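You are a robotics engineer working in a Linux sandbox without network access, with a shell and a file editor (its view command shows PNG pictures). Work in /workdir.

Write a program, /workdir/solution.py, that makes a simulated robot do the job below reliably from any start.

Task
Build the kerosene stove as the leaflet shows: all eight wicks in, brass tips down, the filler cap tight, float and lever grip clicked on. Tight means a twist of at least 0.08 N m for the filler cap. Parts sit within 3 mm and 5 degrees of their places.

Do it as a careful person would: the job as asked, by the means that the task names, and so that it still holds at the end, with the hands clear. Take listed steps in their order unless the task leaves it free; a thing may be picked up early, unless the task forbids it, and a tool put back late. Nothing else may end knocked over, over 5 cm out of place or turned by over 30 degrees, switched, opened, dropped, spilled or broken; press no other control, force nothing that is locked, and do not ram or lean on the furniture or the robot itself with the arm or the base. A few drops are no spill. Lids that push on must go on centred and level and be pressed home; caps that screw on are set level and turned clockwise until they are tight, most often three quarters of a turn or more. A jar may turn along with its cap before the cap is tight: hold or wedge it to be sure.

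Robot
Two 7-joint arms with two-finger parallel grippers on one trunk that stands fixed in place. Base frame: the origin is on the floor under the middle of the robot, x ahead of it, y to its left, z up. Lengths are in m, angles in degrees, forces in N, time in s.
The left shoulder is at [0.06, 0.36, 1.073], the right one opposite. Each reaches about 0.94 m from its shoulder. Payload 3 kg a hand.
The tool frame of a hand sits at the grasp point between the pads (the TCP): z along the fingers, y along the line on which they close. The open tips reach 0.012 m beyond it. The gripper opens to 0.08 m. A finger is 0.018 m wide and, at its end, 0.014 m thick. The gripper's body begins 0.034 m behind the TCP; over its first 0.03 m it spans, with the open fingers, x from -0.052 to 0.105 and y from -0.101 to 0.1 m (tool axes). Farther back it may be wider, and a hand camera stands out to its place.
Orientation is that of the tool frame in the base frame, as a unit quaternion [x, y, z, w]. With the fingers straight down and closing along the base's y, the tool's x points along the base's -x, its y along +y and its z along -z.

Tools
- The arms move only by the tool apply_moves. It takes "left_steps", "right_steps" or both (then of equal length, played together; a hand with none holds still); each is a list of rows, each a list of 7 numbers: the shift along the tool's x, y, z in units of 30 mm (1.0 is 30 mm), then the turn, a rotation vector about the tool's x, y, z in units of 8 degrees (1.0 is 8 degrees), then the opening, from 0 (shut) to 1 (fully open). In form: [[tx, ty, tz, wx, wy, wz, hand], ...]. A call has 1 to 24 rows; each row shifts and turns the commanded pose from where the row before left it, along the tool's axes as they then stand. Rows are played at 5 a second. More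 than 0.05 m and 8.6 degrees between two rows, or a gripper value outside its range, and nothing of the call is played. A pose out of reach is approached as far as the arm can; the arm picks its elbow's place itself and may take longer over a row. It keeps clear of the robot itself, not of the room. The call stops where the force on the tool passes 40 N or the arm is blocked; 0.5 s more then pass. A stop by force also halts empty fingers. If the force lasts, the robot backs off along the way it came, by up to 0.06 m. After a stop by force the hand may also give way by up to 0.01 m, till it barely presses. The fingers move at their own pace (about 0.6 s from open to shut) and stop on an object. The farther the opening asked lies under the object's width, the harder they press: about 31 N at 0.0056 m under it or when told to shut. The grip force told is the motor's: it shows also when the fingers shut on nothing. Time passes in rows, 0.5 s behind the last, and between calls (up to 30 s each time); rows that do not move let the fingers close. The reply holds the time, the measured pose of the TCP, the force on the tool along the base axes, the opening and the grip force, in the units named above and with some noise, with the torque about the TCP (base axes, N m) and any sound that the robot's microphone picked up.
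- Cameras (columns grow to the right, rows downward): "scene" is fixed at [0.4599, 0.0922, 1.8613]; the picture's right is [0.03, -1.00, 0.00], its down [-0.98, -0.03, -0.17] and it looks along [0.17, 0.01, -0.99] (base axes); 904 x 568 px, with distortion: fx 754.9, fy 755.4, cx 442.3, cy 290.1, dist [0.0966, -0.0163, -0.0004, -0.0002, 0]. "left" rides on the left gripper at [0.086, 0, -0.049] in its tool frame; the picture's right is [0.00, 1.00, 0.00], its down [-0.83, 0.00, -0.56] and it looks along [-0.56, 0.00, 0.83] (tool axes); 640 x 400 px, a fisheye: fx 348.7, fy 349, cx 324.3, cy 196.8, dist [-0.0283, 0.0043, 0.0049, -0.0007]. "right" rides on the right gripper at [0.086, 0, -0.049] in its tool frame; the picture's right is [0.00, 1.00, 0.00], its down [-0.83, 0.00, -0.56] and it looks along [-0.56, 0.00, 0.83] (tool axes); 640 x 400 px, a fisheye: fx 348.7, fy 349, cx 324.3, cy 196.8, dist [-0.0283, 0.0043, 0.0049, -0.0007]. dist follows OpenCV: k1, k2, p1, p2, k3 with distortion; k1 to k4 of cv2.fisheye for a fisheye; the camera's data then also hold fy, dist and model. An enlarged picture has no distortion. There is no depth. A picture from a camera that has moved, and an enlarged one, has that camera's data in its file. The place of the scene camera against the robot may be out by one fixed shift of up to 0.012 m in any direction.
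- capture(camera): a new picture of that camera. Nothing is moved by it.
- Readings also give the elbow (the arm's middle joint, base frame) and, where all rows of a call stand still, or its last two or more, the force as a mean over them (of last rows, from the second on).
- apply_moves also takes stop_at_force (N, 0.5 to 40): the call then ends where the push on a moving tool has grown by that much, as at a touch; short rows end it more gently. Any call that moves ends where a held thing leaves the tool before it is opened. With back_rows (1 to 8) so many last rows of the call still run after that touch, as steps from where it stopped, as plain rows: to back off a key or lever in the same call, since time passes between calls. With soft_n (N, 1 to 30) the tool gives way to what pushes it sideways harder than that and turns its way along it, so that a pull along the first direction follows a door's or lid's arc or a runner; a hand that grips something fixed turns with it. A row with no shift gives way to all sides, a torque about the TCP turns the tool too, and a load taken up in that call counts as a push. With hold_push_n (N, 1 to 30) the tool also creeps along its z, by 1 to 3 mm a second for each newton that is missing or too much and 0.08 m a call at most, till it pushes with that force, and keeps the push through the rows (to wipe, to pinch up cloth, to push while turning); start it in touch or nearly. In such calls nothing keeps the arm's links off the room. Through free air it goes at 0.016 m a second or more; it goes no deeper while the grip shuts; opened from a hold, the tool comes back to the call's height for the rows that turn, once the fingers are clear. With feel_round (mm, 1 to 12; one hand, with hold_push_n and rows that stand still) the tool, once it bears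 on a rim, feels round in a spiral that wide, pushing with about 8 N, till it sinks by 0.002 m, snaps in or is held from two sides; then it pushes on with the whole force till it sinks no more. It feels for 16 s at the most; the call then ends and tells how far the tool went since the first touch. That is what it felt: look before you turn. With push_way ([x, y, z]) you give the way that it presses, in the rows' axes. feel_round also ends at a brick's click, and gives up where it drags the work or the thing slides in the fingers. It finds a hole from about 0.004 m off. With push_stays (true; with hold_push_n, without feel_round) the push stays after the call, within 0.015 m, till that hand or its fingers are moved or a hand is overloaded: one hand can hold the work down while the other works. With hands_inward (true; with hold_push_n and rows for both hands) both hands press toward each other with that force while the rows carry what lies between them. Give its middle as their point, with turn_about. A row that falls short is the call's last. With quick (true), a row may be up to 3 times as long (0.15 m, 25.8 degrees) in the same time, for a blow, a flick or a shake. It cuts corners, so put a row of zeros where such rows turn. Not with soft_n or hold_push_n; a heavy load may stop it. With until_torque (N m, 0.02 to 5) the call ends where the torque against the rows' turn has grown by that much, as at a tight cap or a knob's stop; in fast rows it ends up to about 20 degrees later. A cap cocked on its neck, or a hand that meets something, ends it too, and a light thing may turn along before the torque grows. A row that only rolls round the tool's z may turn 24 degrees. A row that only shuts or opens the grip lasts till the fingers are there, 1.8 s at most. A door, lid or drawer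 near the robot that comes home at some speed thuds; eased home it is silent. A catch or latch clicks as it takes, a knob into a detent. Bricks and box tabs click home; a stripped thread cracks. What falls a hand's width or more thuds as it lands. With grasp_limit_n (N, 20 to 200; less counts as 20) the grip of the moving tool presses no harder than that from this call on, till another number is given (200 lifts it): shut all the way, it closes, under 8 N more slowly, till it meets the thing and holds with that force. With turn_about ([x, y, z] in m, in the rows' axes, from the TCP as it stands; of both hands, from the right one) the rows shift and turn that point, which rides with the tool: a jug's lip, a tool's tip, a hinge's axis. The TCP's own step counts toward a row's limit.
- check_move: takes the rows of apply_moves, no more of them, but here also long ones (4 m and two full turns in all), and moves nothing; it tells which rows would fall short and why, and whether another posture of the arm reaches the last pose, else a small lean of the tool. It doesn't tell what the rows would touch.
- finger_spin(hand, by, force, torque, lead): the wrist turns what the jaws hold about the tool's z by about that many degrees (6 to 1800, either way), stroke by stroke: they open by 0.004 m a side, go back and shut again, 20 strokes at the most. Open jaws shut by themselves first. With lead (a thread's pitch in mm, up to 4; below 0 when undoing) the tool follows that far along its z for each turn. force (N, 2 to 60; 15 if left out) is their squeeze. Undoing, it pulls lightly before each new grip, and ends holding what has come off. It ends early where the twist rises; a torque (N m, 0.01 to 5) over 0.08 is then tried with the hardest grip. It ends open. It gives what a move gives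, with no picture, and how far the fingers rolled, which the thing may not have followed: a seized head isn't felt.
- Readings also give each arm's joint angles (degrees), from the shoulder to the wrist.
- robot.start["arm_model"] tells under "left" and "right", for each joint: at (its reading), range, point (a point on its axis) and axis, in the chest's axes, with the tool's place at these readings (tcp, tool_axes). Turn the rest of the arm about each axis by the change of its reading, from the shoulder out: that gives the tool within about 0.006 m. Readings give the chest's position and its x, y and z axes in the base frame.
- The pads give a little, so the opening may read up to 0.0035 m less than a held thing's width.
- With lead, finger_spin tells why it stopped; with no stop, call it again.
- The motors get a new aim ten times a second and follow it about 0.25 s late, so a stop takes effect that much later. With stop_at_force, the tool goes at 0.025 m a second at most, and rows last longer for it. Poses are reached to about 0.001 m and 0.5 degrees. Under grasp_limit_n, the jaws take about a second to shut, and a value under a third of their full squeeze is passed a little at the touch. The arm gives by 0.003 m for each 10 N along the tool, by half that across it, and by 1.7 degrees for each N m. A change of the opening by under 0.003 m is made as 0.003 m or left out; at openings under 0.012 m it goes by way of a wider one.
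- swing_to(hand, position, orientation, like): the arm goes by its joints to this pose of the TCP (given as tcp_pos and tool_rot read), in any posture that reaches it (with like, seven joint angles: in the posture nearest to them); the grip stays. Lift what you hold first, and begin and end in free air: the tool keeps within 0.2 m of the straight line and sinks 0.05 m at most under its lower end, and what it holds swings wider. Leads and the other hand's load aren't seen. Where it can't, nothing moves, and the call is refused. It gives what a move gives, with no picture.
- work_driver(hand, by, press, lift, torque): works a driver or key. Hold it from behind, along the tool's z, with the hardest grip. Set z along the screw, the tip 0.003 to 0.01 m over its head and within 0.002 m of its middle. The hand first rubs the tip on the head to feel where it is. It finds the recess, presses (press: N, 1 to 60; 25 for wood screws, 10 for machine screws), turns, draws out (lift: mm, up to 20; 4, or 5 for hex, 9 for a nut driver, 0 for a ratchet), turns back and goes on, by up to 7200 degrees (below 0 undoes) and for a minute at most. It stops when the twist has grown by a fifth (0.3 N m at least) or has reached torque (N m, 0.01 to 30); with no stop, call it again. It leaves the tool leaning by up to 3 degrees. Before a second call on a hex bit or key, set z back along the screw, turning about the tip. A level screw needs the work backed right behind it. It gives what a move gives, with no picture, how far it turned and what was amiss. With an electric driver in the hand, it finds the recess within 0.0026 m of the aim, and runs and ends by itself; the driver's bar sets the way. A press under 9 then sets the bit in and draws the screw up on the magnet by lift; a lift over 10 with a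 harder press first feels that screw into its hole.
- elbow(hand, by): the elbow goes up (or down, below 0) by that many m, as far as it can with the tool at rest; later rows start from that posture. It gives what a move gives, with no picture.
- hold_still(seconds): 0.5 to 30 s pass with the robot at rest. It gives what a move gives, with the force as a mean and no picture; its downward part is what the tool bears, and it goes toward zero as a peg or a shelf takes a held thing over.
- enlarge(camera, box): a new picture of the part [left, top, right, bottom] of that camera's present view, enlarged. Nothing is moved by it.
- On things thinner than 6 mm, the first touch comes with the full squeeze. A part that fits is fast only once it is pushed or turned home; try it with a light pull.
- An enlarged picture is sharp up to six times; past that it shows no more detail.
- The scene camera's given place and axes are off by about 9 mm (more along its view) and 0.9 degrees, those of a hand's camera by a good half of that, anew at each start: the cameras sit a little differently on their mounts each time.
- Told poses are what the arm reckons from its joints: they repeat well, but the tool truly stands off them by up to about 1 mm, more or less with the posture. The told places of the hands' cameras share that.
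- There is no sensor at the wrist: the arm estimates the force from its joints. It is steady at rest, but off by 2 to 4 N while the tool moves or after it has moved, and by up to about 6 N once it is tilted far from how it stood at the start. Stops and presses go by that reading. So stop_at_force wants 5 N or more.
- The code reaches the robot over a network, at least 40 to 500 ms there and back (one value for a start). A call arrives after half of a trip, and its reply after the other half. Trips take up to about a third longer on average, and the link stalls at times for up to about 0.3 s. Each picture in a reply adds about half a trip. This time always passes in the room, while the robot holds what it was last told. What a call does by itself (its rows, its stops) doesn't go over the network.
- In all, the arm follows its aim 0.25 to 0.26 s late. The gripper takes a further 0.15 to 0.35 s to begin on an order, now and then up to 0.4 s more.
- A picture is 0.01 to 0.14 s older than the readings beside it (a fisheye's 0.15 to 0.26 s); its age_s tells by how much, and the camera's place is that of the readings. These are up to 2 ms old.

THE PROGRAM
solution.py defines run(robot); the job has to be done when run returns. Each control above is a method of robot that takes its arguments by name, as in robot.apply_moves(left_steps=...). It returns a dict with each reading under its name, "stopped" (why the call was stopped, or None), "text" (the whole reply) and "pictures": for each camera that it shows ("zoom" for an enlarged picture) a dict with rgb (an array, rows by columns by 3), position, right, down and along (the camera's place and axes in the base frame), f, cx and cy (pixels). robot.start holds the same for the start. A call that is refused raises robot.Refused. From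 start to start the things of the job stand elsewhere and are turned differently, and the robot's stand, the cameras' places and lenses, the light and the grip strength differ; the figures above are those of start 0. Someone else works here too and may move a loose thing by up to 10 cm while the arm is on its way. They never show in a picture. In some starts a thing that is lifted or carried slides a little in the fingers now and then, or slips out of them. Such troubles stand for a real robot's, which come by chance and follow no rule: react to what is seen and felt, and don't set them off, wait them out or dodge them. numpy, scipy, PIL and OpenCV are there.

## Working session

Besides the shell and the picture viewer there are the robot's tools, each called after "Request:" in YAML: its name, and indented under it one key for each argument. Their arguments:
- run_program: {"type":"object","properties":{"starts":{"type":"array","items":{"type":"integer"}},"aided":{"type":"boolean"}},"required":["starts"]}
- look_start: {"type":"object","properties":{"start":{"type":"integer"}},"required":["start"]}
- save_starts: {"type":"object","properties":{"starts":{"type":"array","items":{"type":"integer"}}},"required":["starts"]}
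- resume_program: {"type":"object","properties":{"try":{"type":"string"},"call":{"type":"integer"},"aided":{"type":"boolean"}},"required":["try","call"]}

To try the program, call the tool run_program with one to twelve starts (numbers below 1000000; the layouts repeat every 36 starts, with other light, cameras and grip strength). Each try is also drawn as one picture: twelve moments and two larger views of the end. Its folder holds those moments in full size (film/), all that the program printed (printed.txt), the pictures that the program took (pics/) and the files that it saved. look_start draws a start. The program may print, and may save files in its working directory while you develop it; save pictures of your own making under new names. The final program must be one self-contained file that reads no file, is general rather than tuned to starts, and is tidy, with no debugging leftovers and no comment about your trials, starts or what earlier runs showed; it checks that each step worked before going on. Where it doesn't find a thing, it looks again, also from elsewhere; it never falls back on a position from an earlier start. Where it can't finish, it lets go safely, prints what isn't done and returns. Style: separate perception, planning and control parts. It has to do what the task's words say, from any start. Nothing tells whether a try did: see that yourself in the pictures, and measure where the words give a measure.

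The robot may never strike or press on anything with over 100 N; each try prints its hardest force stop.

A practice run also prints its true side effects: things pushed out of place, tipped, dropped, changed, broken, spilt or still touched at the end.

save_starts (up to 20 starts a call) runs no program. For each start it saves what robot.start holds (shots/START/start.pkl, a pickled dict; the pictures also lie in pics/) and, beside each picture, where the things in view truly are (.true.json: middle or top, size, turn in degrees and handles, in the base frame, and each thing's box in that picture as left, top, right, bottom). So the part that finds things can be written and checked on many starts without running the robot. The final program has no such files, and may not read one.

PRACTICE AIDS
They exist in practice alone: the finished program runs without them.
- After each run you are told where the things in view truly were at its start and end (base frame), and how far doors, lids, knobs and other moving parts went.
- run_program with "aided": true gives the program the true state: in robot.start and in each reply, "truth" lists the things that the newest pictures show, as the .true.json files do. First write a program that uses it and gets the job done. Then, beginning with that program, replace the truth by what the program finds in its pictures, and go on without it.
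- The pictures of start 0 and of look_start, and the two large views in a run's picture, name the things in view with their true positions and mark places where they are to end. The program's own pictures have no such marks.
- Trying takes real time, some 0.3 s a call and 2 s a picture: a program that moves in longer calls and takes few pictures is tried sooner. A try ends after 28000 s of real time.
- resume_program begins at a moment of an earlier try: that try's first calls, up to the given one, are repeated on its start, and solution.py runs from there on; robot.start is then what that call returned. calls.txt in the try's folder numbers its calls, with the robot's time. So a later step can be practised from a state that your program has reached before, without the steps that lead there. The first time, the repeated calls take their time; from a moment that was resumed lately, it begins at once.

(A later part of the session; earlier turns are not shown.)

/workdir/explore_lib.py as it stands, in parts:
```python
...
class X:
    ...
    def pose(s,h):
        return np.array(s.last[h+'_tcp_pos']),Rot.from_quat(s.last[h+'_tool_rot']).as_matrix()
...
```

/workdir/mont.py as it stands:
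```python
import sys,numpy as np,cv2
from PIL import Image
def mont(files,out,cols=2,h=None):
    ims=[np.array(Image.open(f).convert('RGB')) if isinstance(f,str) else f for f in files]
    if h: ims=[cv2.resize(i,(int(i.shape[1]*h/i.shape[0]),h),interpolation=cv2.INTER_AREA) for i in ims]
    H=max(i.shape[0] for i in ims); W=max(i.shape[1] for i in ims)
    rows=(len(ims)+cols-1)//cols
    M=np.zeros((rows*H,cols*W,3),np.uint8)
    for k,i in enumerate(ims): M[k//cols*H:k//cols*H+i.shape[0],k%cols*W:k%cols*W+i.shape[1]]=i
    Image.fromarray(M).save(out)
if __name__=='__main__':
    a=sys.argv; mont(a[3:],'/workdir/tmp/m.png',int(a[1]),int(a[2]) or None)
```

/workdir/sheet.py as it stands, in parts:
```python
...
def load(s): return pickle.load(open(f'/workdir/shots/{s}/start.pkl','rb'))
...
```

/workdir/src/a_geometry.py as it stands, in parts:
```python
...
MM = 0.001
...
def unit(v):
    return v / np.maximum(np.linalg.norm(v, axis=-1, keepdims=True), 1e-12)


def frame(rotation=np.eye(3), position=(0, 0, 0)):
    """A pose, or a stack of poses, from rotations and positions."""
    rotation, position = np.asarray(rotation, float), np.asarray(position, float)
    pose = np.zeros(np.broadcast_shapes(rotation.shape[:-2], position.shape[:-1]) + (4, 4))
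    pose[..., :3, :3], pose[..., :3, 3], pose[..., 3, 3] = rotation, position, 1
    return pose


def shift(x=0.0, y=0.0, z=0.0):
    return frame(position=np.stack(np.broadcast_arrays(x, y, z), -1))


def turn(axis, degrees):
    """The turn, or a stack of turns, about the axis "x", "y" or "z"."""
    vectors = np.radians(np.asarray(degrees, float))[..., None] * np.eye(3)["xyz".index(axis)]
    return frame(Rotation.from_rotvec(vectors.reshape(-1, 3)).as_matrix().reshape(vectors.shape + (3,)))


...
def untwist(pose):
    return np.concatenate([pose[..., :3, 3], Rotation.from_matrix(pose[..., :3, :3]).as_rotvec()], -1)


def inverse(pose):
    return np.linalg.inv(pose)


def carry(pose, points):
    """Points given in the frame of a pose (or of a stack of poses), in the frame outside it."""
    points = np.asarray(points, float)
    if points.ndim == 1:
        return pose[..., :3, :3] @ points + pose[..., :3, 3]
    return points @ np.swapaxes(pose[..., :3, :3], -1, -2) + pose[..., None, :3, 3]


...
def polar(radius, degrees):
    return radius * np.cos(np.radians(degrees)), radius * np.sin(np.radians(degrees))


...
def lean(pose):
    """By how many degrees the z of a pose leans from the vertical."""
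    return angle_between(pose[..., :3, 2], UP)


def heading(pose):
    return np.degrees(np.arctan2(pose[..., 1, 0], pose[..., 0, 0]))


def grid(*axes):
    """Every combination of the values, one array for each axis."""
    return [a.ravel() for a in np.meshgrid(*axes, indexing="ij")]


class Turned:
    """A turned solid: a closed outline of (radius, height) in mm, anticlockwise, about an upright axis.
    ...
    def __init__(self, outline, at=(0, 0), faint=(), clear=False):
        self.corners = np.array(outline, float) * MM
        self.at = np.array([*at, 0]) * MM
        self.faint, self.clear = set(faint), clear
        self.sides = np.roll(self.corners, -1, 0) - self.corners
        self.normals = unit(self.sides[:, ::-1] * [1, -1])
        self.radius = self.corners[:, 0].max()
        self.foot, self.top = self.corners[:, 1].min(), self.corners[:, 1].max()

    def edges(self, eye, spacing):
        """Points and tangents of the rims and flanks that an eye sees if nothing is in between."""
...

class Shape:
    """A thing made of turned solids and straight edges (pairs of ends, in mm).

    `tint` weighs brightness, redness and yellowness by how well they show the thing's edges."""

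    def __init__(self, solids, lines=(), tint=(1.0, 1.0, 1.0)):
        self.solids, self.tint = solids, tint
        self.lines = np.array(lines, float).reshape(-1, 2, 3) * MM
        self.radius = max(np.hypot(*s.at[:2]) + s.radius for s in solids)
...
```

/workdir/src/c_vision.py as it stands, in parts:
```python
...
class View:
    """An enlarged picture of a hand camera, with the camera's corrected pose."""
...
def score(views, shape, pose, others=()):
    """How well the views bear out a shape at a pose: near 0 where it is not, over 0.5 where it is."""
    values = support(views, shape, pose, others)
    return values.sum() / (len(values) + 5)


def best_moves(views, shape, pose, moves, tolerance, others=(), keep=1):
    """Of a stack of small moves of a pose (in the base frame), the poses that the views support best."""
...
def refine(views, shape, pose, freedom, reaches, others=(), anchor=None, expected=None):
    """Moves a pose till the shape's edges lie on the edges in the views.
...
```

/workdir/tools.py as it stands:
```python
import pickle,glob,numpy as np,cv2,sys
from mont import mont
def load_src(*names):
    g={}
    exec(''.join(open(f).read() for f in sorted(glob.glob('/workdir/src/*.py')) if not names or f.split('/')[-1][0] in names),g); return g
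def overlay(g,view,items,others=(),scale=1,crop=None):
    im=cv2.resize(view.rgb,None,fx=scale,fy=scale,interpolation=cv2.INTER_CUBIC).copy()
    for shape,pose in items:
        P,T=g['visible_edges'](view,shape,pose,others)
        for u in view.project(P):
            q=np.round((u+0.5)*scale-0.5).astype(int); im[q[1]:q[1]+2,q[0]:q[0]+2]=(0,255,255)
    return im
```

View /workdir/start0/pics/000_scene.png

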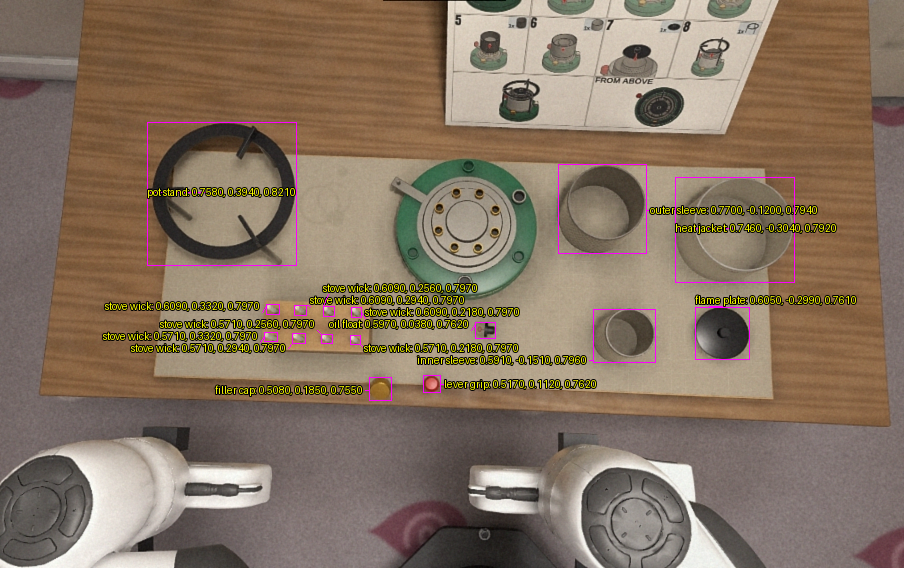

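```bash
cd /workdir && ls shots/0/pics && cat shots/0/pics/*scene.true.json | head -c 3000; ls runs; ls runs/009_start11 runs/008_start7 runs/006_start13; python3 -c "
import pickle
d=pickle.load(open('shots/0/start.pkl','rb'))
print(d.keys()); print(d['arm_model']); print({k:v for k,v in d['pictures']['left'].items() if k!='rgb'})"
```

```text
000_left.json
000_left.png
000_left.true.json
000_right.json
000_right.png
000_right.true.json
000_scene.json
000_scene.png
000_scene.true.json
{"time_s": 0.0, "things": [{"name": "stove wick", "centre": [0.571, 0.332, 0.797], "size": [0.007, 0.007, 0.092], "yaw": -90.0, "tilt": 0, "foot_top_z": [0.751, 0.843], "box": [264, 332, 277, 341]}, {"name": "stove wick", "centre": [0.609, 0.332, 0.797], "size": [0.007, 0.007, 0.092], "yaw": -90.0, "tilt": 0, "foot_top_z": [0.751, 0.843], "box": [266, 304, 279, 314]}, {"name": "stove wick", "centre": [0.571, 0.294, 0.797], "size": [0.007, 0.007, 0.092], "yaw": -90.0, "tilt": 0, "foot_top_z": [0.751, 0.843], "box": [292, 333, 305, 343]}, {"name": "stove wick", "centre": [0.609, 0.294, 0.797], "size": [0.007, 0.007, 0.092], "yaw": -90.0, "tilt": 0, "foot_top_z": [0.751, 0.843], "box": [294, 305, 306, 315]}, {"name": "stove wick", "centre": [0.571, 0.256, 0.797], "size": [0.007, 0.007, 0.092], "yaw": -90.0, "tilt": 0, "foot_top_z": [0.751, 0.843], "box": [321, 334, 332, 343]}, {"name": "stove wick", "centre": [0.609, 0.256, 0.797], "size": [0.007, 0.007, 0.092], "yaw": -90.0, "tilt": 0, "foot_top_z": [0.751, 0.843], "box": [323, 306, 334, 316]}, {"name": "stove wick", "centre": [0.571, 0.218, 0.797], "size": [0.007, 0.007, 0.092], "yaw": -90.0, "tilt": 0, "foot_top_z": [0.751, 0.843], "box": [350, 335, 360, 344]}, {"name": "stove wick", "centre": [0.609, 0.218, 0.797], "size": [0.007, 0.007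, 0.092], "yaw": -90.0, "tilt": 0, "foot_top_z": [0.751, 0.843], "box": [351, 307, 361, 317]}, {"name": "inner sleeve", "centre": [0.591, -0.151, 0.796], "size": [0.065, 0.065, 0.09], "yaw": 88.0, "tilt": 0, "foot_top_z": [0.751, 0.841], "box": [593, 309, 655, 362]}, {"name": "outer sleeve", "centre": [0.77, -0.12, 0.794], "size": [0.105, 0.105, 0.087], "yaw": -90.0, "tilt": 0, "foot_top_z": [0.751, 0.838], "box": [558, 164, 646, 253]}, {"name": "heat jacket", "centre": [0.746, -0.304, 0.792], "size": [0.131, 0.131, 0.082], "yaw": -176.0, "tilt": 0, "foot_top_z": [0.751, 0.833], "box": [675, 177, 794, 282]}, {"name": "flame plate", "centre": [0.605, -0.299, 0.761], "size": [0.074, 0.074, 0.02], "yaw": 145.0, "tilt": 0, "foot_top_z": [0.751, 0.771], "box": [695, 307, 749, 359]}, {"name": "pot stand", "centre": [0.758, 0.394, 0.821], "size": [0.186, 0.184, 0.14], "yaw": 126.0, "tilt": 0, "foot_top_z": [0.751, 0.891], "box": [147, 122, 296, 265]}, {"name": "filler cap", "centre": [0.508, 0.185, 0.755], "size": [0.03, 0.03, 0.014], "yaw": -94.0, "tilt": 37, "foot_top_z": [0.739, 0.77], "box": [369, 377, 391, 400]}, {"name": "oil float", "centre": [0.597, 0.038, 0.762], "size": [0.022, 0.022, 0.028], "yaw": 86.0, "tilt": 96, "foot_top_z": [0.75, 0.774], "box": [475, 322, 495, 338]}, {"name": "lever grip", "centre": [0.517, 0.112, 0.762], "size": [0.023, 0.023, 0.023], "yaw": 22.0, "tilt": 0, "foot_top_z": [0.751, 0.774], "box": [423, 375, 440, 392]}]}002_start1
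004_start21
005_start13
006_start13
007_start13
008_start7
009_start11
runs/006_start13:
calls.txt
film
film.png
pics
printed.txt
solution.py
v0.pkl
v0.png
v0z.pkl
v0z.png
v1.pkl
v1.png
v1float.pkl
v1float.png
v1lever.pkl
v1lever.png
v1neck.pkl
v1neck.png
v1z.pkl
v1z.png
v2.pkl
v2.png
v2z.pkl
v2z.png
v3.pkl
v3.png
v3z.pkl
v3z.png
v4.pkl
v4.png
v4z.pkl
v4z.png
v5.pkl
v5.png
v5float.pkl
v5float.png
v5lever.pkl
v5lever.png
v5neck.pkl
v5neck.png
v5z.pkl
v5z.png
v6.pkl
v6.png
v6z.pkl
v6z.png
v7.pkl
v7.png
v7float.pkl
v7float.png
v7lever.pkl
v7lever.png
v7neck.pkl
v7neck.png
v7z.pkl
v7z.png

runs/008_start7:
calls.txt
cap_over.pkl
cap_over.png
cap_own.pkl
cap_own.png
cap_pre.pkl
cap_pre.png
cap_side.pkl
cap_side.png
cap_under.pkl
cap_under.png
film
film.png
float_over.pkl
float_over.png
float_own.pkl
float_own.png
float_pre.pkl
float_pre.png
float_side.pkl
float_side.png
float_under.pkl
float_under.png
grip_over.pkl
grip_over.png
grip_own.pkl
grip_own.png
grip_pre.pkl
grip_pre.png
grip_side.pkl
grip_side.png
grip_under.pkl
grip_under.png
pics
plate_own.pkl
plate_own.png
plate_pre.pkl
plate_pre.png
plate_side.pkl
plate_side.png
plate_under.pkl
plate_under.png
printed.txt
solution.py

runs/009_start11:
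calls.txt
capdone.pkl
capdone.png
film
film.png
inner_own.pkl
inner_own.png
jacket_in.pkl
jacket_in.png
jacket_own.pkl
jacket_own.png
outer_in.pkl
outer_in.png
outer_own.pkl
outer_own.png
pics
plate_in.pkl
plate_in.png
printed.txt
solution.py
stand0.pkl
stand0.png
stand1.pkl
stand1.png
stand2.pkl
stand2.png
stand_own.pkl
stand_own.png
wick0.pkl
wick0.png
wick1.pkl
wick1.png
dict_keys(['stopped', 'text', 't', 'left_tcp_pos', 'left_tool_rot', 'left_wrist_force', 'left_torque', 'left_gripper_width', 'left_gripper_force', 'left_joint angles', 'left_elbow', 'right_tcp_pos', 'right_tool_rot', 'right_wrist_force', 'right_torque', 'right_gripper_width', 'right_gripper_force', 'right_joint angles', 'right_elbow', 'chest position', 'chest axes', 'pictures', 'arm_model'])
{'left': {'at': [-4.01, -34.2, 3.98, 158.64, 2.72, 55.5, -2.19], 'range': [[-164.0, 164.0], [-99.0, 99.0], [-164.0, 164.0], [6.0, 174.0], [-164.0, 164.0], [-33.0, 179.0], [-209.0, 119.0]], 'point': [[0.06, 0.36, 0.0], [0.06, 0.36, 0.0], [-0.1172, 0.3476, 0.2614], [-0.0489, 0.3466, 0.3076], [0.3142, 0.357, 0.1582], [0.3142, 0.357, 0.1582], [0.4022, 0.3605, 0.0512]], 'axis': [[0.0, 0.0, -1.0], [-0.0699, 0.9976, 0.0], [0.5607, 0.0393, -0.8271], [-0.0125, 0.9992, 0.039], [-0.8237, -0.0324, 0.5661], [-0.0394, 0.9992, -0.0001], [-0.0003, 0.0001, 1.0]], 'slides': [False, False, False, False, False, False, False], 'tcp': [0.4022, 0.3605, -0.0488], 'tool_axes': [[-1.0, -0.0012, -0.0003], [-0.0012, 1.0, -0.0001], [0.0003, -0.0001, -1.0]]}, 'right': {'at': [36.85, -10.87, 5.84, 134.07, 1.31, 56.77, 41.85], 'range': [[-164.0, 164.0], [-99.0, 99.0], [-164.0, 164.0], [6.0, 174.0], [-164.0, 164.0], [-33.0, 179.0], [-209.0, 119.0]], 'point': [[0.06, -0.36, 0.0], [0.06, -0.36, 0.0], [0.0123, -0.3957, 0.3103], [0.0718, -0.3407, 0.3258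], [0.3434, -0.0948, 0.1843], [0.3434, -0.0948, 0.1843], [0.4089, -0.0361, 0.0772]], 'axis': [[0.0, 0.0, 1.0], [-0.5997, 0.8002, 0.0], [-0.1509, -0.1131, 0.9821], [-0.6765, 0.7362, -0.0192], [0.6229, 0.5581, -0.5482], [-0.6673, 0.7448, 0.0], [-0.0002, -0.0002, -1.0]], 'slides': [False, False, False, False, False, False, False], 'tcp': [0.4089, -0.0361, -0.0228], 'tool_axes': [[-1.0, -0.0002, 0.0002], [-0.0002, 1.0, -0.0002], [-0.0002, -0.0002, -1.0]]}}
{'position': array([0.316 , 0.3608, 1.0736]), 'right': array([-2.e-03,  1.e+00, -3.e-04]), 'down': array([0.8272, 0.0018, 0.5618]), 'along': array([ 0.5618,  0.0009, -0.8272]), 'f': 348.7, 'cx': 324.3, 'cy': 196.8, 'fy': 349.0, 'dist': array([-0.0283,  0.0043,  0.0049, -0.0007]), 'model': 'fisheye', 'age_s': 0.161}
```

```bash
cd /workdir && python3 mont.py 3 520 runs/009_start11/{wick0,wick1,stand0,stand1,stand2,stand_own}.png && cp tmp/m.png tmp/m1.png && python3 mont.py 3 520 runs/009_start11/{inner_own,outer_own,outer_in,jacket_own,jacket_in,plate_in}.png
```

```text
(no output)
```

View /workdir/tmp/m1.png

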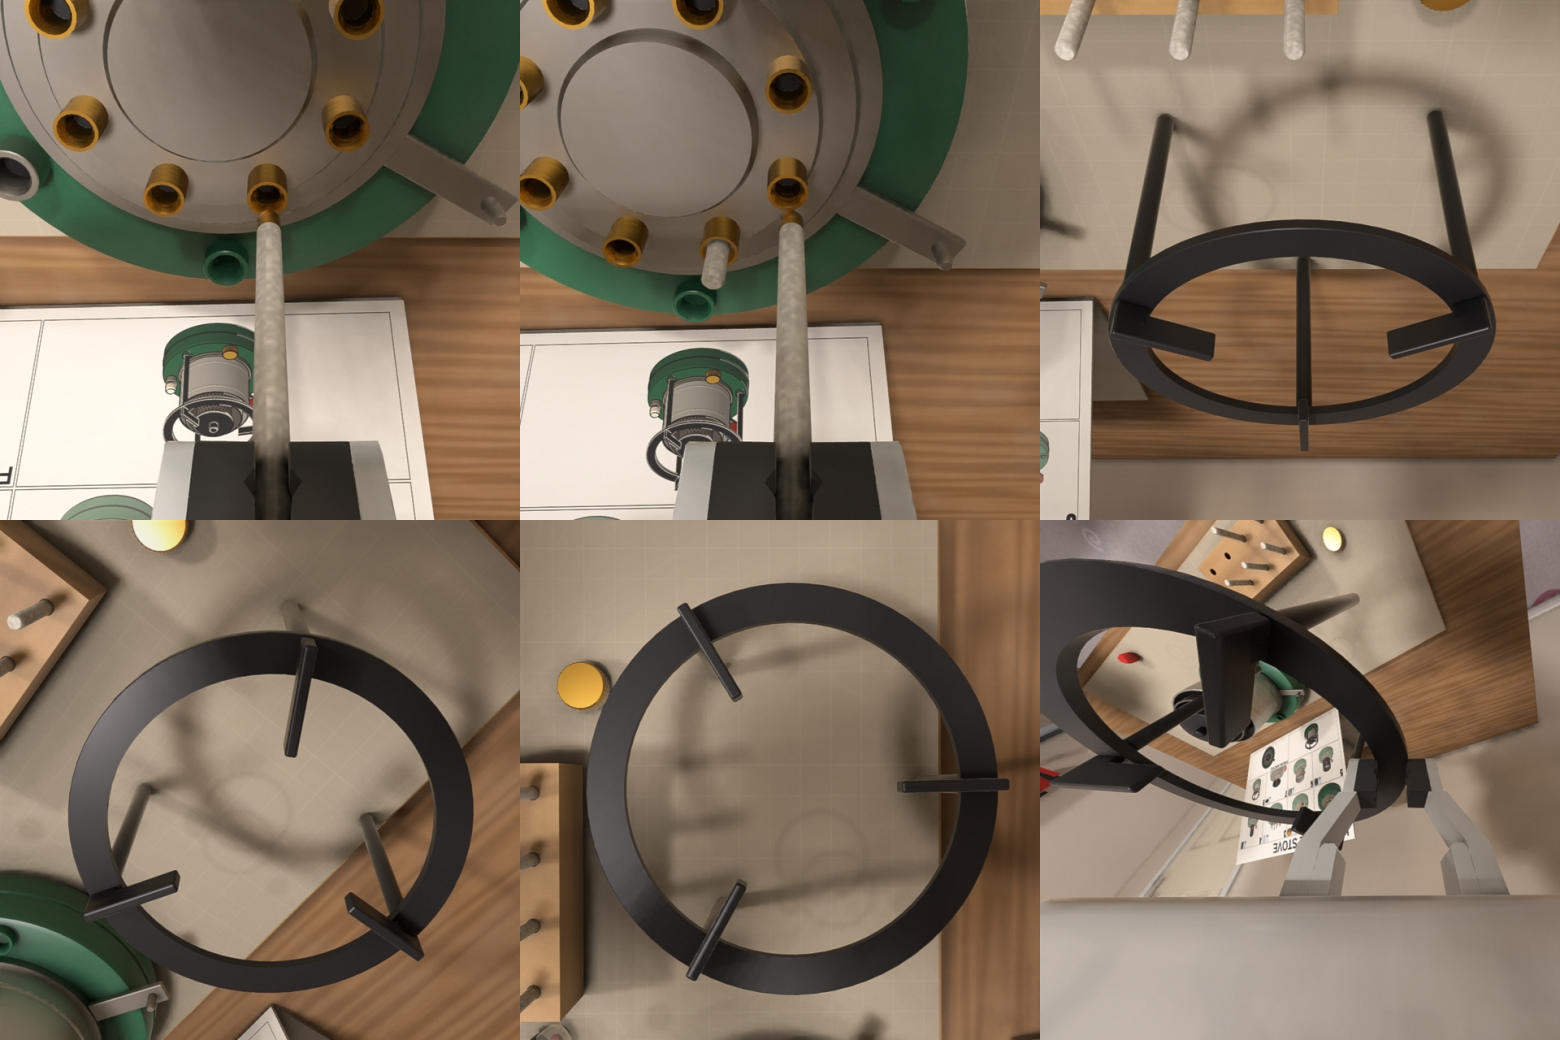

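View /workdir/tmp/m.png

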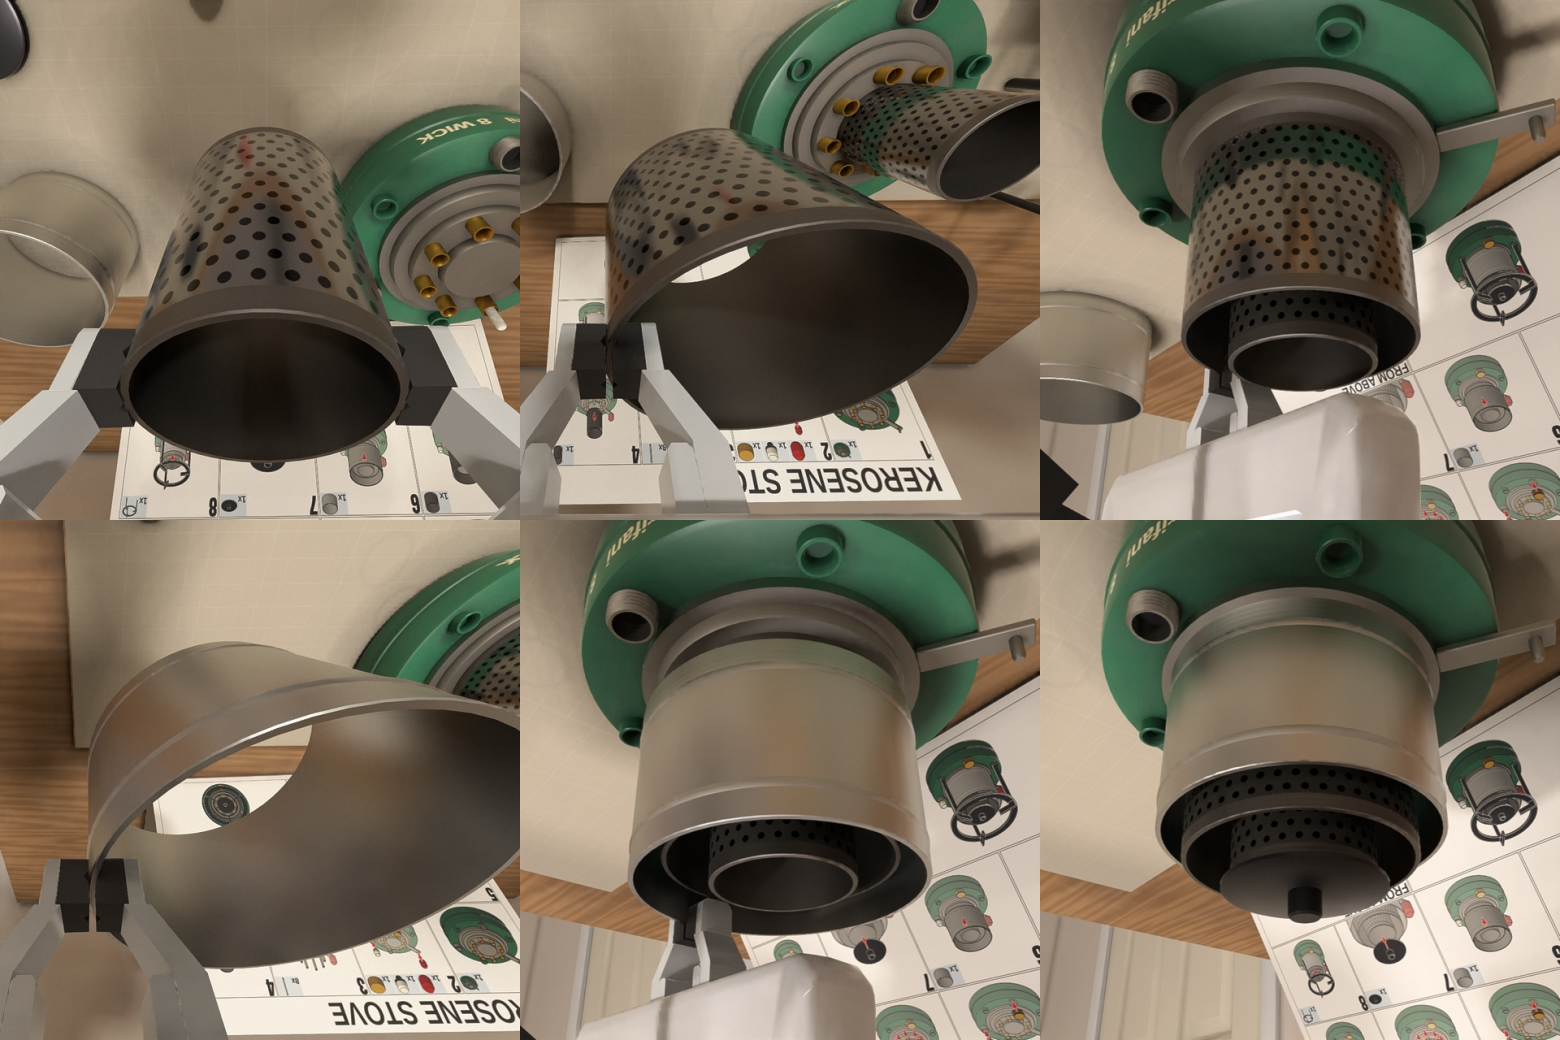

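```bash
cd /workdir && ls runs/007_start13 && python3 mont.py 3 520 runs/007_start13/fing*.png shots/3/pics/000_left.png shots/20/pics/000_right.png; python3 - <<'E'
import json
for s in (2,18,0,13,10,33):
    t=json.load(open(f'/workdir/shots/{s}/pics/000_scene.true.json'))['things']
    w=[x['centre'] for x in t if x['name']=='stove wick']
    print(s, 'wicks',len(w), min(a[0] for a in w) if w else None, min(a[1] for a in w) if w else None)
    for x in t:
        if x['name']!='stove wick': print('   ',x['name'],x['centre'],x['yaw'],x['tilt'],x['foot_top_z'])
E
```

```text
calls.txt
film
film.png
fing0.2.pkl
fing0.2.png
fing0.5.pkl
fing0.5.png
fing0.pkl
fing0.png
fing1.pkl
fing1.png
grip_own.pkl
grip_own.png
grip_pre.pkl
grip_pre.png
grip_side.pkl
grip_side.png
grip_under.pkl
grip_under.png
pics
printed.txt
sideA.pkl
sideA.png
sideB.pkl
sideB.png
sideBz.pkl
sideBz.png
solution.py
wick_own.pkl
wick_own.png
wick_pre.pkl
wick_pre.png
wick_side.pkl
wick_side.png
wick_under.pkl
wick_under.png
2 wicks 8 0.571 0.068
    inner sleeve [0.562, -0.298, 0.796] -81.0 0 [0.751, 0.841]
    outer sleeve [0.77, -0.27, 0.794] -90.0 0 [0.751, 0.838]
    heat jacket [0.739, -0.408, 0.792] -90.0 0 [0.751, 0.833]
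    flame plate [0.585, -0.425, 0.761] 17.0 0 [0.751, 0.771]
    pot stand [0.754, 0.231, 0.821] 113.0 0 [0.751, 0.891]
    filler cap [0.56, 0.026, 0.758] 1.0 0 [0.751, 0.765]
    oil float [0.605, -0.004, 0.762] -39.0 96 [0.75, 0.774]
    lever grip [0.49, 0.074, 0.751] 80.0 85 [0.735, 0.767]
18 wicks 8 0.571 0.018
    inner sleeve [0.669, -0.324, 0.796] -89.0 0 [0.751, 0.841]
    outer sleeve [0.77, -0.32, 0.794] -90.0 0 [0.751, 0.838]
    heat jacket [0.76, -0.48, 0.792] -90.0 0 [0.751, 0.833]
    flame plate [0.604, -0.443, 0.761] -160.0 0 [0.751, 0.771]
    pot stand [0.753, 0.135, 0.821] -90.0 0 [0.751, 0.891]
    filler cap [0.553, -0.257, 0.758] -98.0 0 [0.751, 0.765]
    oil float [0.59, -0.21, 0.765] -90.0 0 [0.751, 0.779]
    lever grip [0.496, -0.028, 0.751] 90.0 85 [0.735, 0.767]
0 wicks 8 0.571 0.218
    inner sleeve [0.591, -0.151, 0.796] 88.0 0 [0.751, 0.841]
    outer sleeve [0.77, -0.12, 0.794] -90.0 0 [0.751, 0.838]
    heat jacket [0.746, -0.304, 0.792] -176.0 0 [0.751, 0.833]
    flame plate [0.605, -0.299, 0.761] 145.0 0 [0.751, 0.771]
    pot stand [0.758, 0.394, 0.821] 126.0 0 [0.751, 0.891]
    filler cap [0.508, 0.185, 0.755] -94.0 37 [0.739, 0.77]
    oil float [0.597, 0.038, 0.762] 86.0 96 [0.75, 0.774]
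    lever grip [0.517, 0.112, 0.762] 22.0 0 [0.751, 0.774]
13 wicks 8 0.471 0.118
    inner sleeve [0.481, -0.195, 0.796] 110.0 0 [0.751, 0.841]
    outer sleeve [0.67, -0.22, 0.794] -90.0 0 [0.751, 0.838]
    heat jacket [0.66, -0.38, 0.792] -90.0 0 [0.751, 0.833]
    flame plate [0.454, -0.358, 0.761] -118.0 0 [0.751, 0.771]
    pot stand [0.685, 0.302, 0.821] -41.0 0 [0.751, 0.891]
    filler cap [0.409, 0.263, 0.755] -131.0 40 [0.736, 0.774]
    oil float [0.491, -0.126, 0.762] 141.0 96 [0.748, 0.776]
    lever grip [0.418, 0.203, 0.762] -29.0 0 [0.751, 0.774]
10 wicks 8 0.521 0.118
    inner sleeve [0.503, -0.272, 0.796] -86.0 0 [0.751, 0.841]
    outer sleeve [0.72, -0.22, 0.794] -90.0 0 [0.751, 0.838]
    heat jacket [0.658, -0.4, 0.792] -176.0 0 [0.751, 0.833]
    flame plate [0.512, -0.374, 0.761] 55.0 0 [0.751, 0.771]
    pot stand [0.742, 0.314, 0.817] 145.0 5 [0.737, 0.898]
    filler cap [0.524, -0.094, 0.758] -19.0 0 [0.751, 0.765]
    oil float [0.554, 0.033, 0.762] 12.0 96 [0.75, 0.774]
    lever grip [0.566, 0.297, 0.762] -70.0 0 [0.751, 0.774]
33 wicks 8 0.371 0.018
    inner sleeve [0.318, -0.327, 0.796] 60.0 0 [0.751, 0.841]
    outer sleeve [0.57, -0.32, 0.794] -90.0 0 [0.751, 0.838]
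    heat jacket [0.56, -0.48, 0.792] -90.0 0 [0.751, 0.833]
    flame plate [0.402, -0.442, 0.761] 156.0 0 [0.751, 0.771]
    pot stand [0.556, 0.154, 0.821] -18.0 0 [0.751, 0.891]
    filler cap [0.349, -0.033, 0.758] 37.0 0 [0.751, 0.765]
    oil float [0.413, -0.167, 0.762] 172.0 96 [0.75, 0.774]
    lever grip [0.442, 0.01, 0.762] -162.0 0 [0.751, 0.774]
```

View /workdir/tmp/m.png

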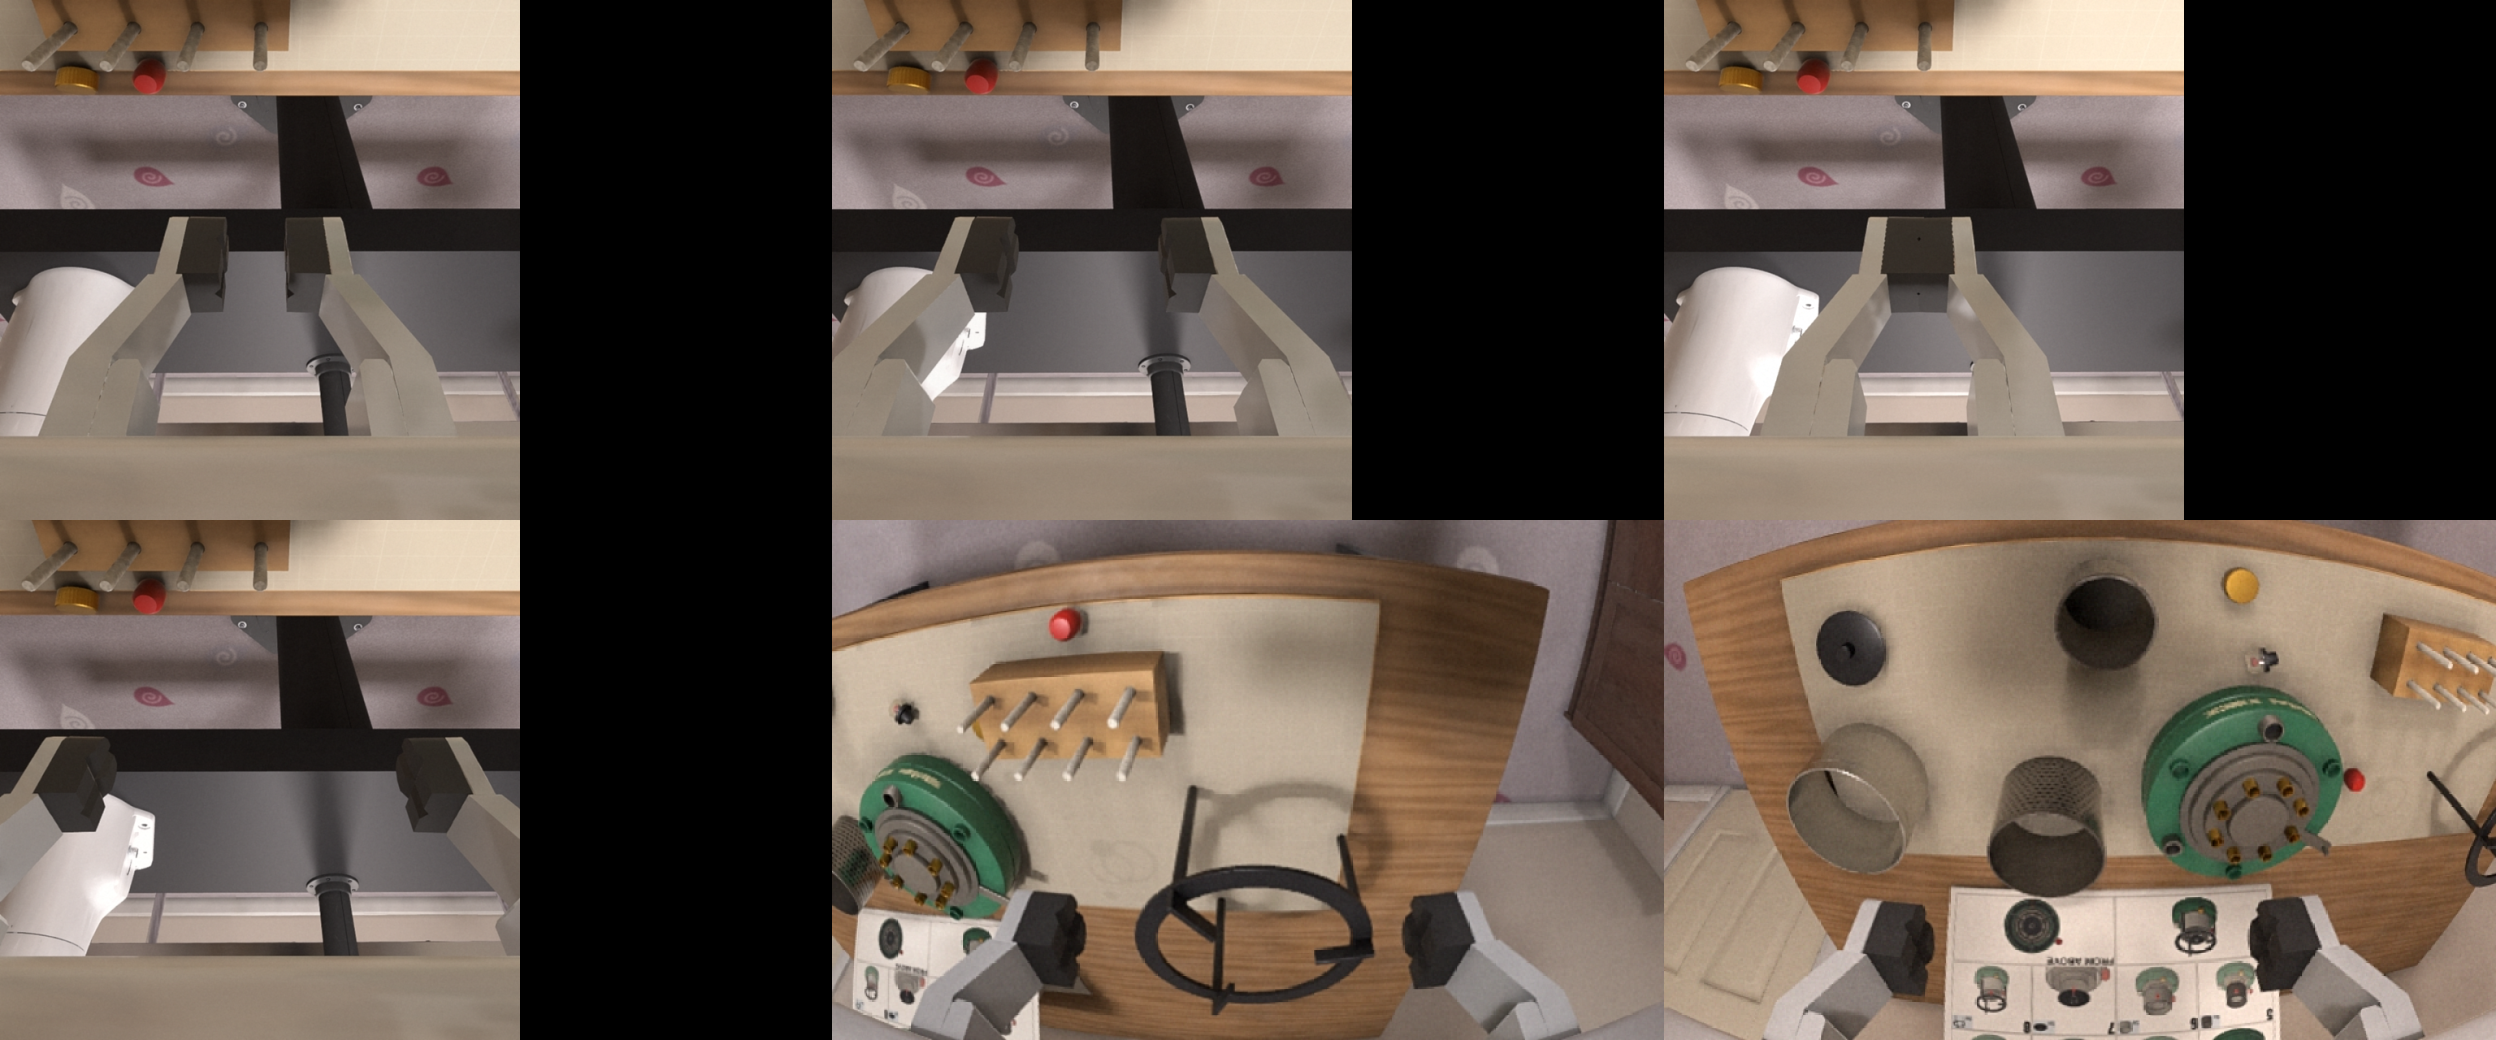

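```bash
cd /workdir && python3 - <<'E'
s=open('src/a_geometry.py').read()
i=s.index('class Shape:')
s=s[:i]
s=s.replace('''        self.radius = self.corners[:, 0].max()
        self.foot, self.top = self.corners[:, 1].min(), self.corners[:, 1].max()
''','''        self.radius = self.corners[:, 0].max()
        self.reach = np.hypot(*self.at[:2]) + self.radius
        self.foot, self.top = self.corners[:, 1].min(), self.corners[:, 1].max()
''')
s=s.rstrip('\n')+'''

    def skin(self, spacing):
        points = []
        for corner, side in zip(self.corners, self.sides):
            for share in np.linspace(0, 1, int(np.hypot(*side) / spacing) + 1, endpoint=False):
                r, z = corner + share * side
                a = np.linspace(0, 360, int(2 * np.pi * r / spacing) + 6, endpoint=False)
                points.append(np.stack([*polar(r, a), z + 0 * a], 1))
        return np.vstack(points) + self.at

    def pillars(self):
        ends = np.stack([self.corners, self.corners + self.sides], 1)[self.normals[:, 1] > 0.1]
        return [(*self.at[:2], 0, 0, 0, *sorted(e[:, 0]), e[:, 1].max()) for e in ends]


class Block:
    """A box: its ranges in mm along x, y and z, turned by `yaw` degrees about the thing's axis."""

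    def __init__(self, xs, ys, zs, yaw=0):
        ranges = np.sort(np.array([xs, ys, zs], float)) * MM
        self.pose = turn("z", yaw) @ frame(position=ranges.mean(1))
        self.half = (ranges[:, 1] - ranges[:, 0]) / 2
        self.reach, self.top = np.hypot(*np.abs(ranges[:2]).max(1)), ranges[2, 1]

    def edges(self, eye, spacing):
        eye = carry(inverse(self.pose), eye)
        points, tangents = [np.zeros((0, 3))], [np.zeros((0, 3))]
        for k, a, b in zip(*grid(range(3), (-1, 1), (-1, 1))):
            i, j = (k + 1) % 3, (k + 2) % 3
            if a * eye[i] > self.half[i] or b * eye[j] > self.half[j]:
                count = int(np.clip(2 * self.half[k] / spacing, 1, 80))
                line = np.zeros((count, 3))
                line[:, i], line[:, j], line[:, k] = a, b, (2 * np.arange(count) + 1) / count - 1
                points.append(line * self.half)
                tangents.append(np.tile(self.pose[:3, k], (count, 1)))
        return carry(self.pose, np.vstack(points)), np.vstack(tangents)

    def hides(self, points, eye, slack=0.6 * MM):
        back = inverse(self.pose)
        start, way = carry(back, points), carry(back, eye) - carry(back, points)
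        far = np.linalg.norm(way, axis=1)
        with np.errstate(divide="ignore", invalid="ignore"):
            t = np.stack([(side * self.half - start) / unit(way) for side in (-1, 1)])
        return np.minimum(t.max(0).min(1), far) > np.maximum(t.min(0).max(1), 0) + slack

    def skin(self, spacing):
        cells = np.stack(grid(*[np.linspace(-1, 1, int(2 * h / spacing) + 2) for h in self.half]), 1)
        return carry(self.pose, cells[np.abs(cells).max(1) == 1] * self.half)

    def pillars(self):
        return [(*self.pose[:2, 3], heading(self.pose), *self.half[:2], 0, 0, self.top)]


class Shape:
    """A thing made of solids.

    `tint` weighs brightness, redness and yellowness by how well they show the thing's edges."""

    def __init__(self, solids, tint=(1.0, 1.0, 1.0)):
        self.solids, self.tint = solids, tint
        self.radius = max(s.reach for s in solids)
        self.height = max(s.top for s in solids)
        self.middle = np.array([0, 0, self.height / 2])
        self.size = np.hypot(self.radius, self.height / 2)

    def hides(self, points, eye):
        hidden = np.zeros(len(points), bool)
        for solid in self.solids:
            hidden |= solid.hides(points, eye)
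        return hidden

    def edges(self, eye, spacing):
        points, tangents = (np.vstack(p) for p in zip(*[s.edges(eye, spacing) for s in self.solids]))
        seen = ~self.hides(points, eye)
        return points[seen], tangents[seen]

    def skin(self, spacing=5 * MM):
        """Points all over the thing."""
        return np.vstack([s.skin(spacing) for s in self.solids])

    def pillars(self, pose):
        """The thing as upright pillars that reach down to the floor.

        A pillar is a ring round a rectangle: x, y, heading, half length, half width, the ring's
        inner and outer distance from the rectangle, and its top."""
        if lean(pose) > 10:
            level = turn("z", np.degrees(np.arctan2(pose[1, 2], pose[0, 2])))
            skin = carry(inverse(level) @ pose, self.skin())
            low, high = skin.min(0), skin.max(0)
            return np.array([[*carry(level, (low + high) / 2)[:2], heading(level), *(high - low)[:2] / 2, 0, 0, high[2]]])
        rows = np.array([row for s in self.solids for row in s.pillars()], float)
        rows[:, [0, 1, 7]] = carry(pose, rows[:, [0, 1, 7]])
        rows[:, 2] += heading(pose)
        rows[:, 7] += np.sin(np.radians(lean(pose))) * (rows[:, 3] + rows[:, 6])
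        return rows
'''
open('src/a_geometry.py','w').write(s)
E
cat > src/b_shapes.py <<'E'


# ======================================================================================
# The things: their shapes (mm), their seats on the tank and where to hold them
# ======================================================================================

def tube(inside, outside, foot, top, at=(0, 0)):
    return Turned([(inside, foot), (outside, foot), (outside, top), (inside, top)], at)


def place(at, height, yaw=0):
    return shift(at[0] * MM, at[1] * MM, height * MM) @ turn("z", yaw)


WICK_TUBES = [polar(42, 22.5 + 45 * k) for k in range(8)]
LEG_ANGLES = (0, 120, 240)
LEG_SOCKETS = [polar(85.4, a) for a in LEG_ANGLES]
NECK, FLOAT_SOCKET, LEVER_PIN = polar(84, 180), polar(84, -60), polar(114.1, 60)
RACK_HOLES = list(zip(*grid((-19, 19), (-57, -19, 19, 57))))

TANK = Shape([
    Turned([(0, 0), (99, 0), (99, 45), (93, 51.5), (0, 51.5)], faint=(1, 3)),
    Turned([(0, 50), (70.1, 50), (70.1, 58.4), (60.7, 58.4), (60.7, 65.5), (48.5, 65.5), (48.5, 72.5),
            (28.1, 72.5), (28.1, 79.5), (0, 79.5)], faint=(1, 3, 5, 7)),
    *[tube(5.24, 6.4, 72, 84.5, at) for at in WICK_TUBES],
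    *[tube(6, 8.1, 50, 59.6, at) for at in LEG_SOCKETS],
    tube(8.1, 9.6, 50, 63.6, NECK), tube(7.6, 9.85, 50, 64.3, FLOAT_SOCKET), tube(0, 3, 58, 69.3, LEVER_PIN),
    Block((70, 121), (-6, 6), (55, 58), yaw=60)])
RACK = Shape([Block((-33, 33), (-76, 76), (0, 45.5))], tint=(1, 1.5, 1.5))

WICK = Shape([Turned([(0, 0), (1.8, 0), (3.5, 5), (3.5, 91.3), (2.8, 92), (0, 92)])])
GRIP = Shape([Turned([(0, 14), (3.4, 14), (3.4, 1.3), (4.3, 0), (8.4, 0), (11.5, 4.6), (11.5, 19), (7.9, 23), (0, 23)],
                     faint=(1, 5, 6))], tint=(0.5, 2, 0))
FLOAT = Shape([Turned([(0, 0), (5, 0), (6.2, 2), (6.2, 9.5), (11, 9.5), (11, 13.8), (0, 13.8)]),
               Turned([(0, 13.8), (10.2, 13.8), (10.2, 24.5), (8.1, 28), (0, 28)], faint=(1,), clear=True)])
CAP = Shape([Turned([(0, 11), (11.3, 11), (11.3, 1.9), (12.4, 0), (15, 0), (15, 13), (14.2, 14), (0, 14)], faint=(1,))],
            tint=(1, 1, 1.5))
INNER = Shape([tube(30.3, 32.5, 0, 90)])
OUTER = Shape([tube(50.3, 52.5, 0, 87)])
JACKET = Shape([tube(63.3, 65.5, 0, 82)])
PLATE = Shape([Turned([(0, 0), (28, 0), (30, 4.3), (30, 6), (37, 6), (37, 7.8), (7, 9.7), (7, 20), (0, 20)])])
STAND = Shape([tube(76, 93, 124, 128), *[tube(0, 4.5, 0, 124, at) for at in LEG_SOCKETS],
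               *[Block((46, 93), (-2.5, 2.5), (128, 140), yaw=a) for a in LEG_ANGLES]], tint=(1, 0.3, 0.3))


def fingers(width):
    """The two fingers in the tool frame."""
    gap = width / MM / 2
    steps = [(0, 14.5, -6.5, 12), (8, 19, -12, -6.5), (8, 24, -17.5, -12), (8, 28, -34, -17.5)]
    return Shape([Block((-9.3, 9.3), (side * (gap + inner), side * (gap + outer)), (back, front))
                  for side in (-1, 1) for inner, outer, back, front in steps])


PALM = Shape([Block((-22, 22), (-101, 101), (-55, -34)), Block((-32, 32), (-101, 101), (-125, -55))])
WRIST = Shape([Block((-52, -22), (-21, 21), (-90, -43)), Block((66, 105), (-20, 20), (-72, -34)),
               Block((30, 70), (-15, 15), (-95, -55)), tube(0, 46, -280, -125)])
E
cat > m4.py <<'E'
from tools import *
g=load_src('a','b','c'); globals().update(g)
import time
def getv(f):
    d=pickle.load(open(f,'rb')); return View(d['pic']),d['last']
out=[]
for k in (0,1,2,4,5,7):
    v,L=getv(f'runs/006_start13/v{k}z.pkl')
    p=shift(.64,-.03,.751); t=time.time()
    a,b=grid(np.arange(-12,12.1,1),np.arange(-12,12.1,1))
    p=best_moves([v],TANK,p,shift(a*MM,b*MM),1*MM)[0]
    p=refine([v],TANK,p,[10,10,10,2,2,2],[3,2,1.5,1,1,.7])
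    print(k,np.round(untwist(p)*[1e3,1e3,1e3,57,57,57],2),round(score([v],TANK,p),2),round(time.time()-t,2))
    out.append(overlay(g,v,[(TANK,p)]))
mont(out,'tmp/m.png',3,640)
E
python3 m4.py
```

```text
0 [ 6.3988e+02 -3.3390e+01  7.4838e+02 -1.1000e-01  1.5000e-01 -2.0000e-01] 0.75 0.2
1 [ 6.3919e+02 -3.3340e+01  7.4848e+02  7.0000e-02  2.0000e-01 -2.4000e-01] 0.86 0.17
2 [ 6.3659e+02 -3.1590e+01  7.4838e+02 -6.0000e-02  2.9000e-01 -1.6000e-01] 0.77 0.19
4 [ 6.3675e+02 -2.7480e+01  7.4887e+02  1.1000e-01  1.7000e-01 -2.0000e-01] 0.84 0.17
5 [ 6.4132e+02 -2.5810e+01  7.4923e+02  2.3000e-01  2.0000e-02 -1.1000e-01] 0.9 0.18
7 [ 6.4209e+02 -3.2850e+01  7.4828e+02 -0.0000e+00  2.4000e-01 -1.7000e-01] 0.81 0.18
```

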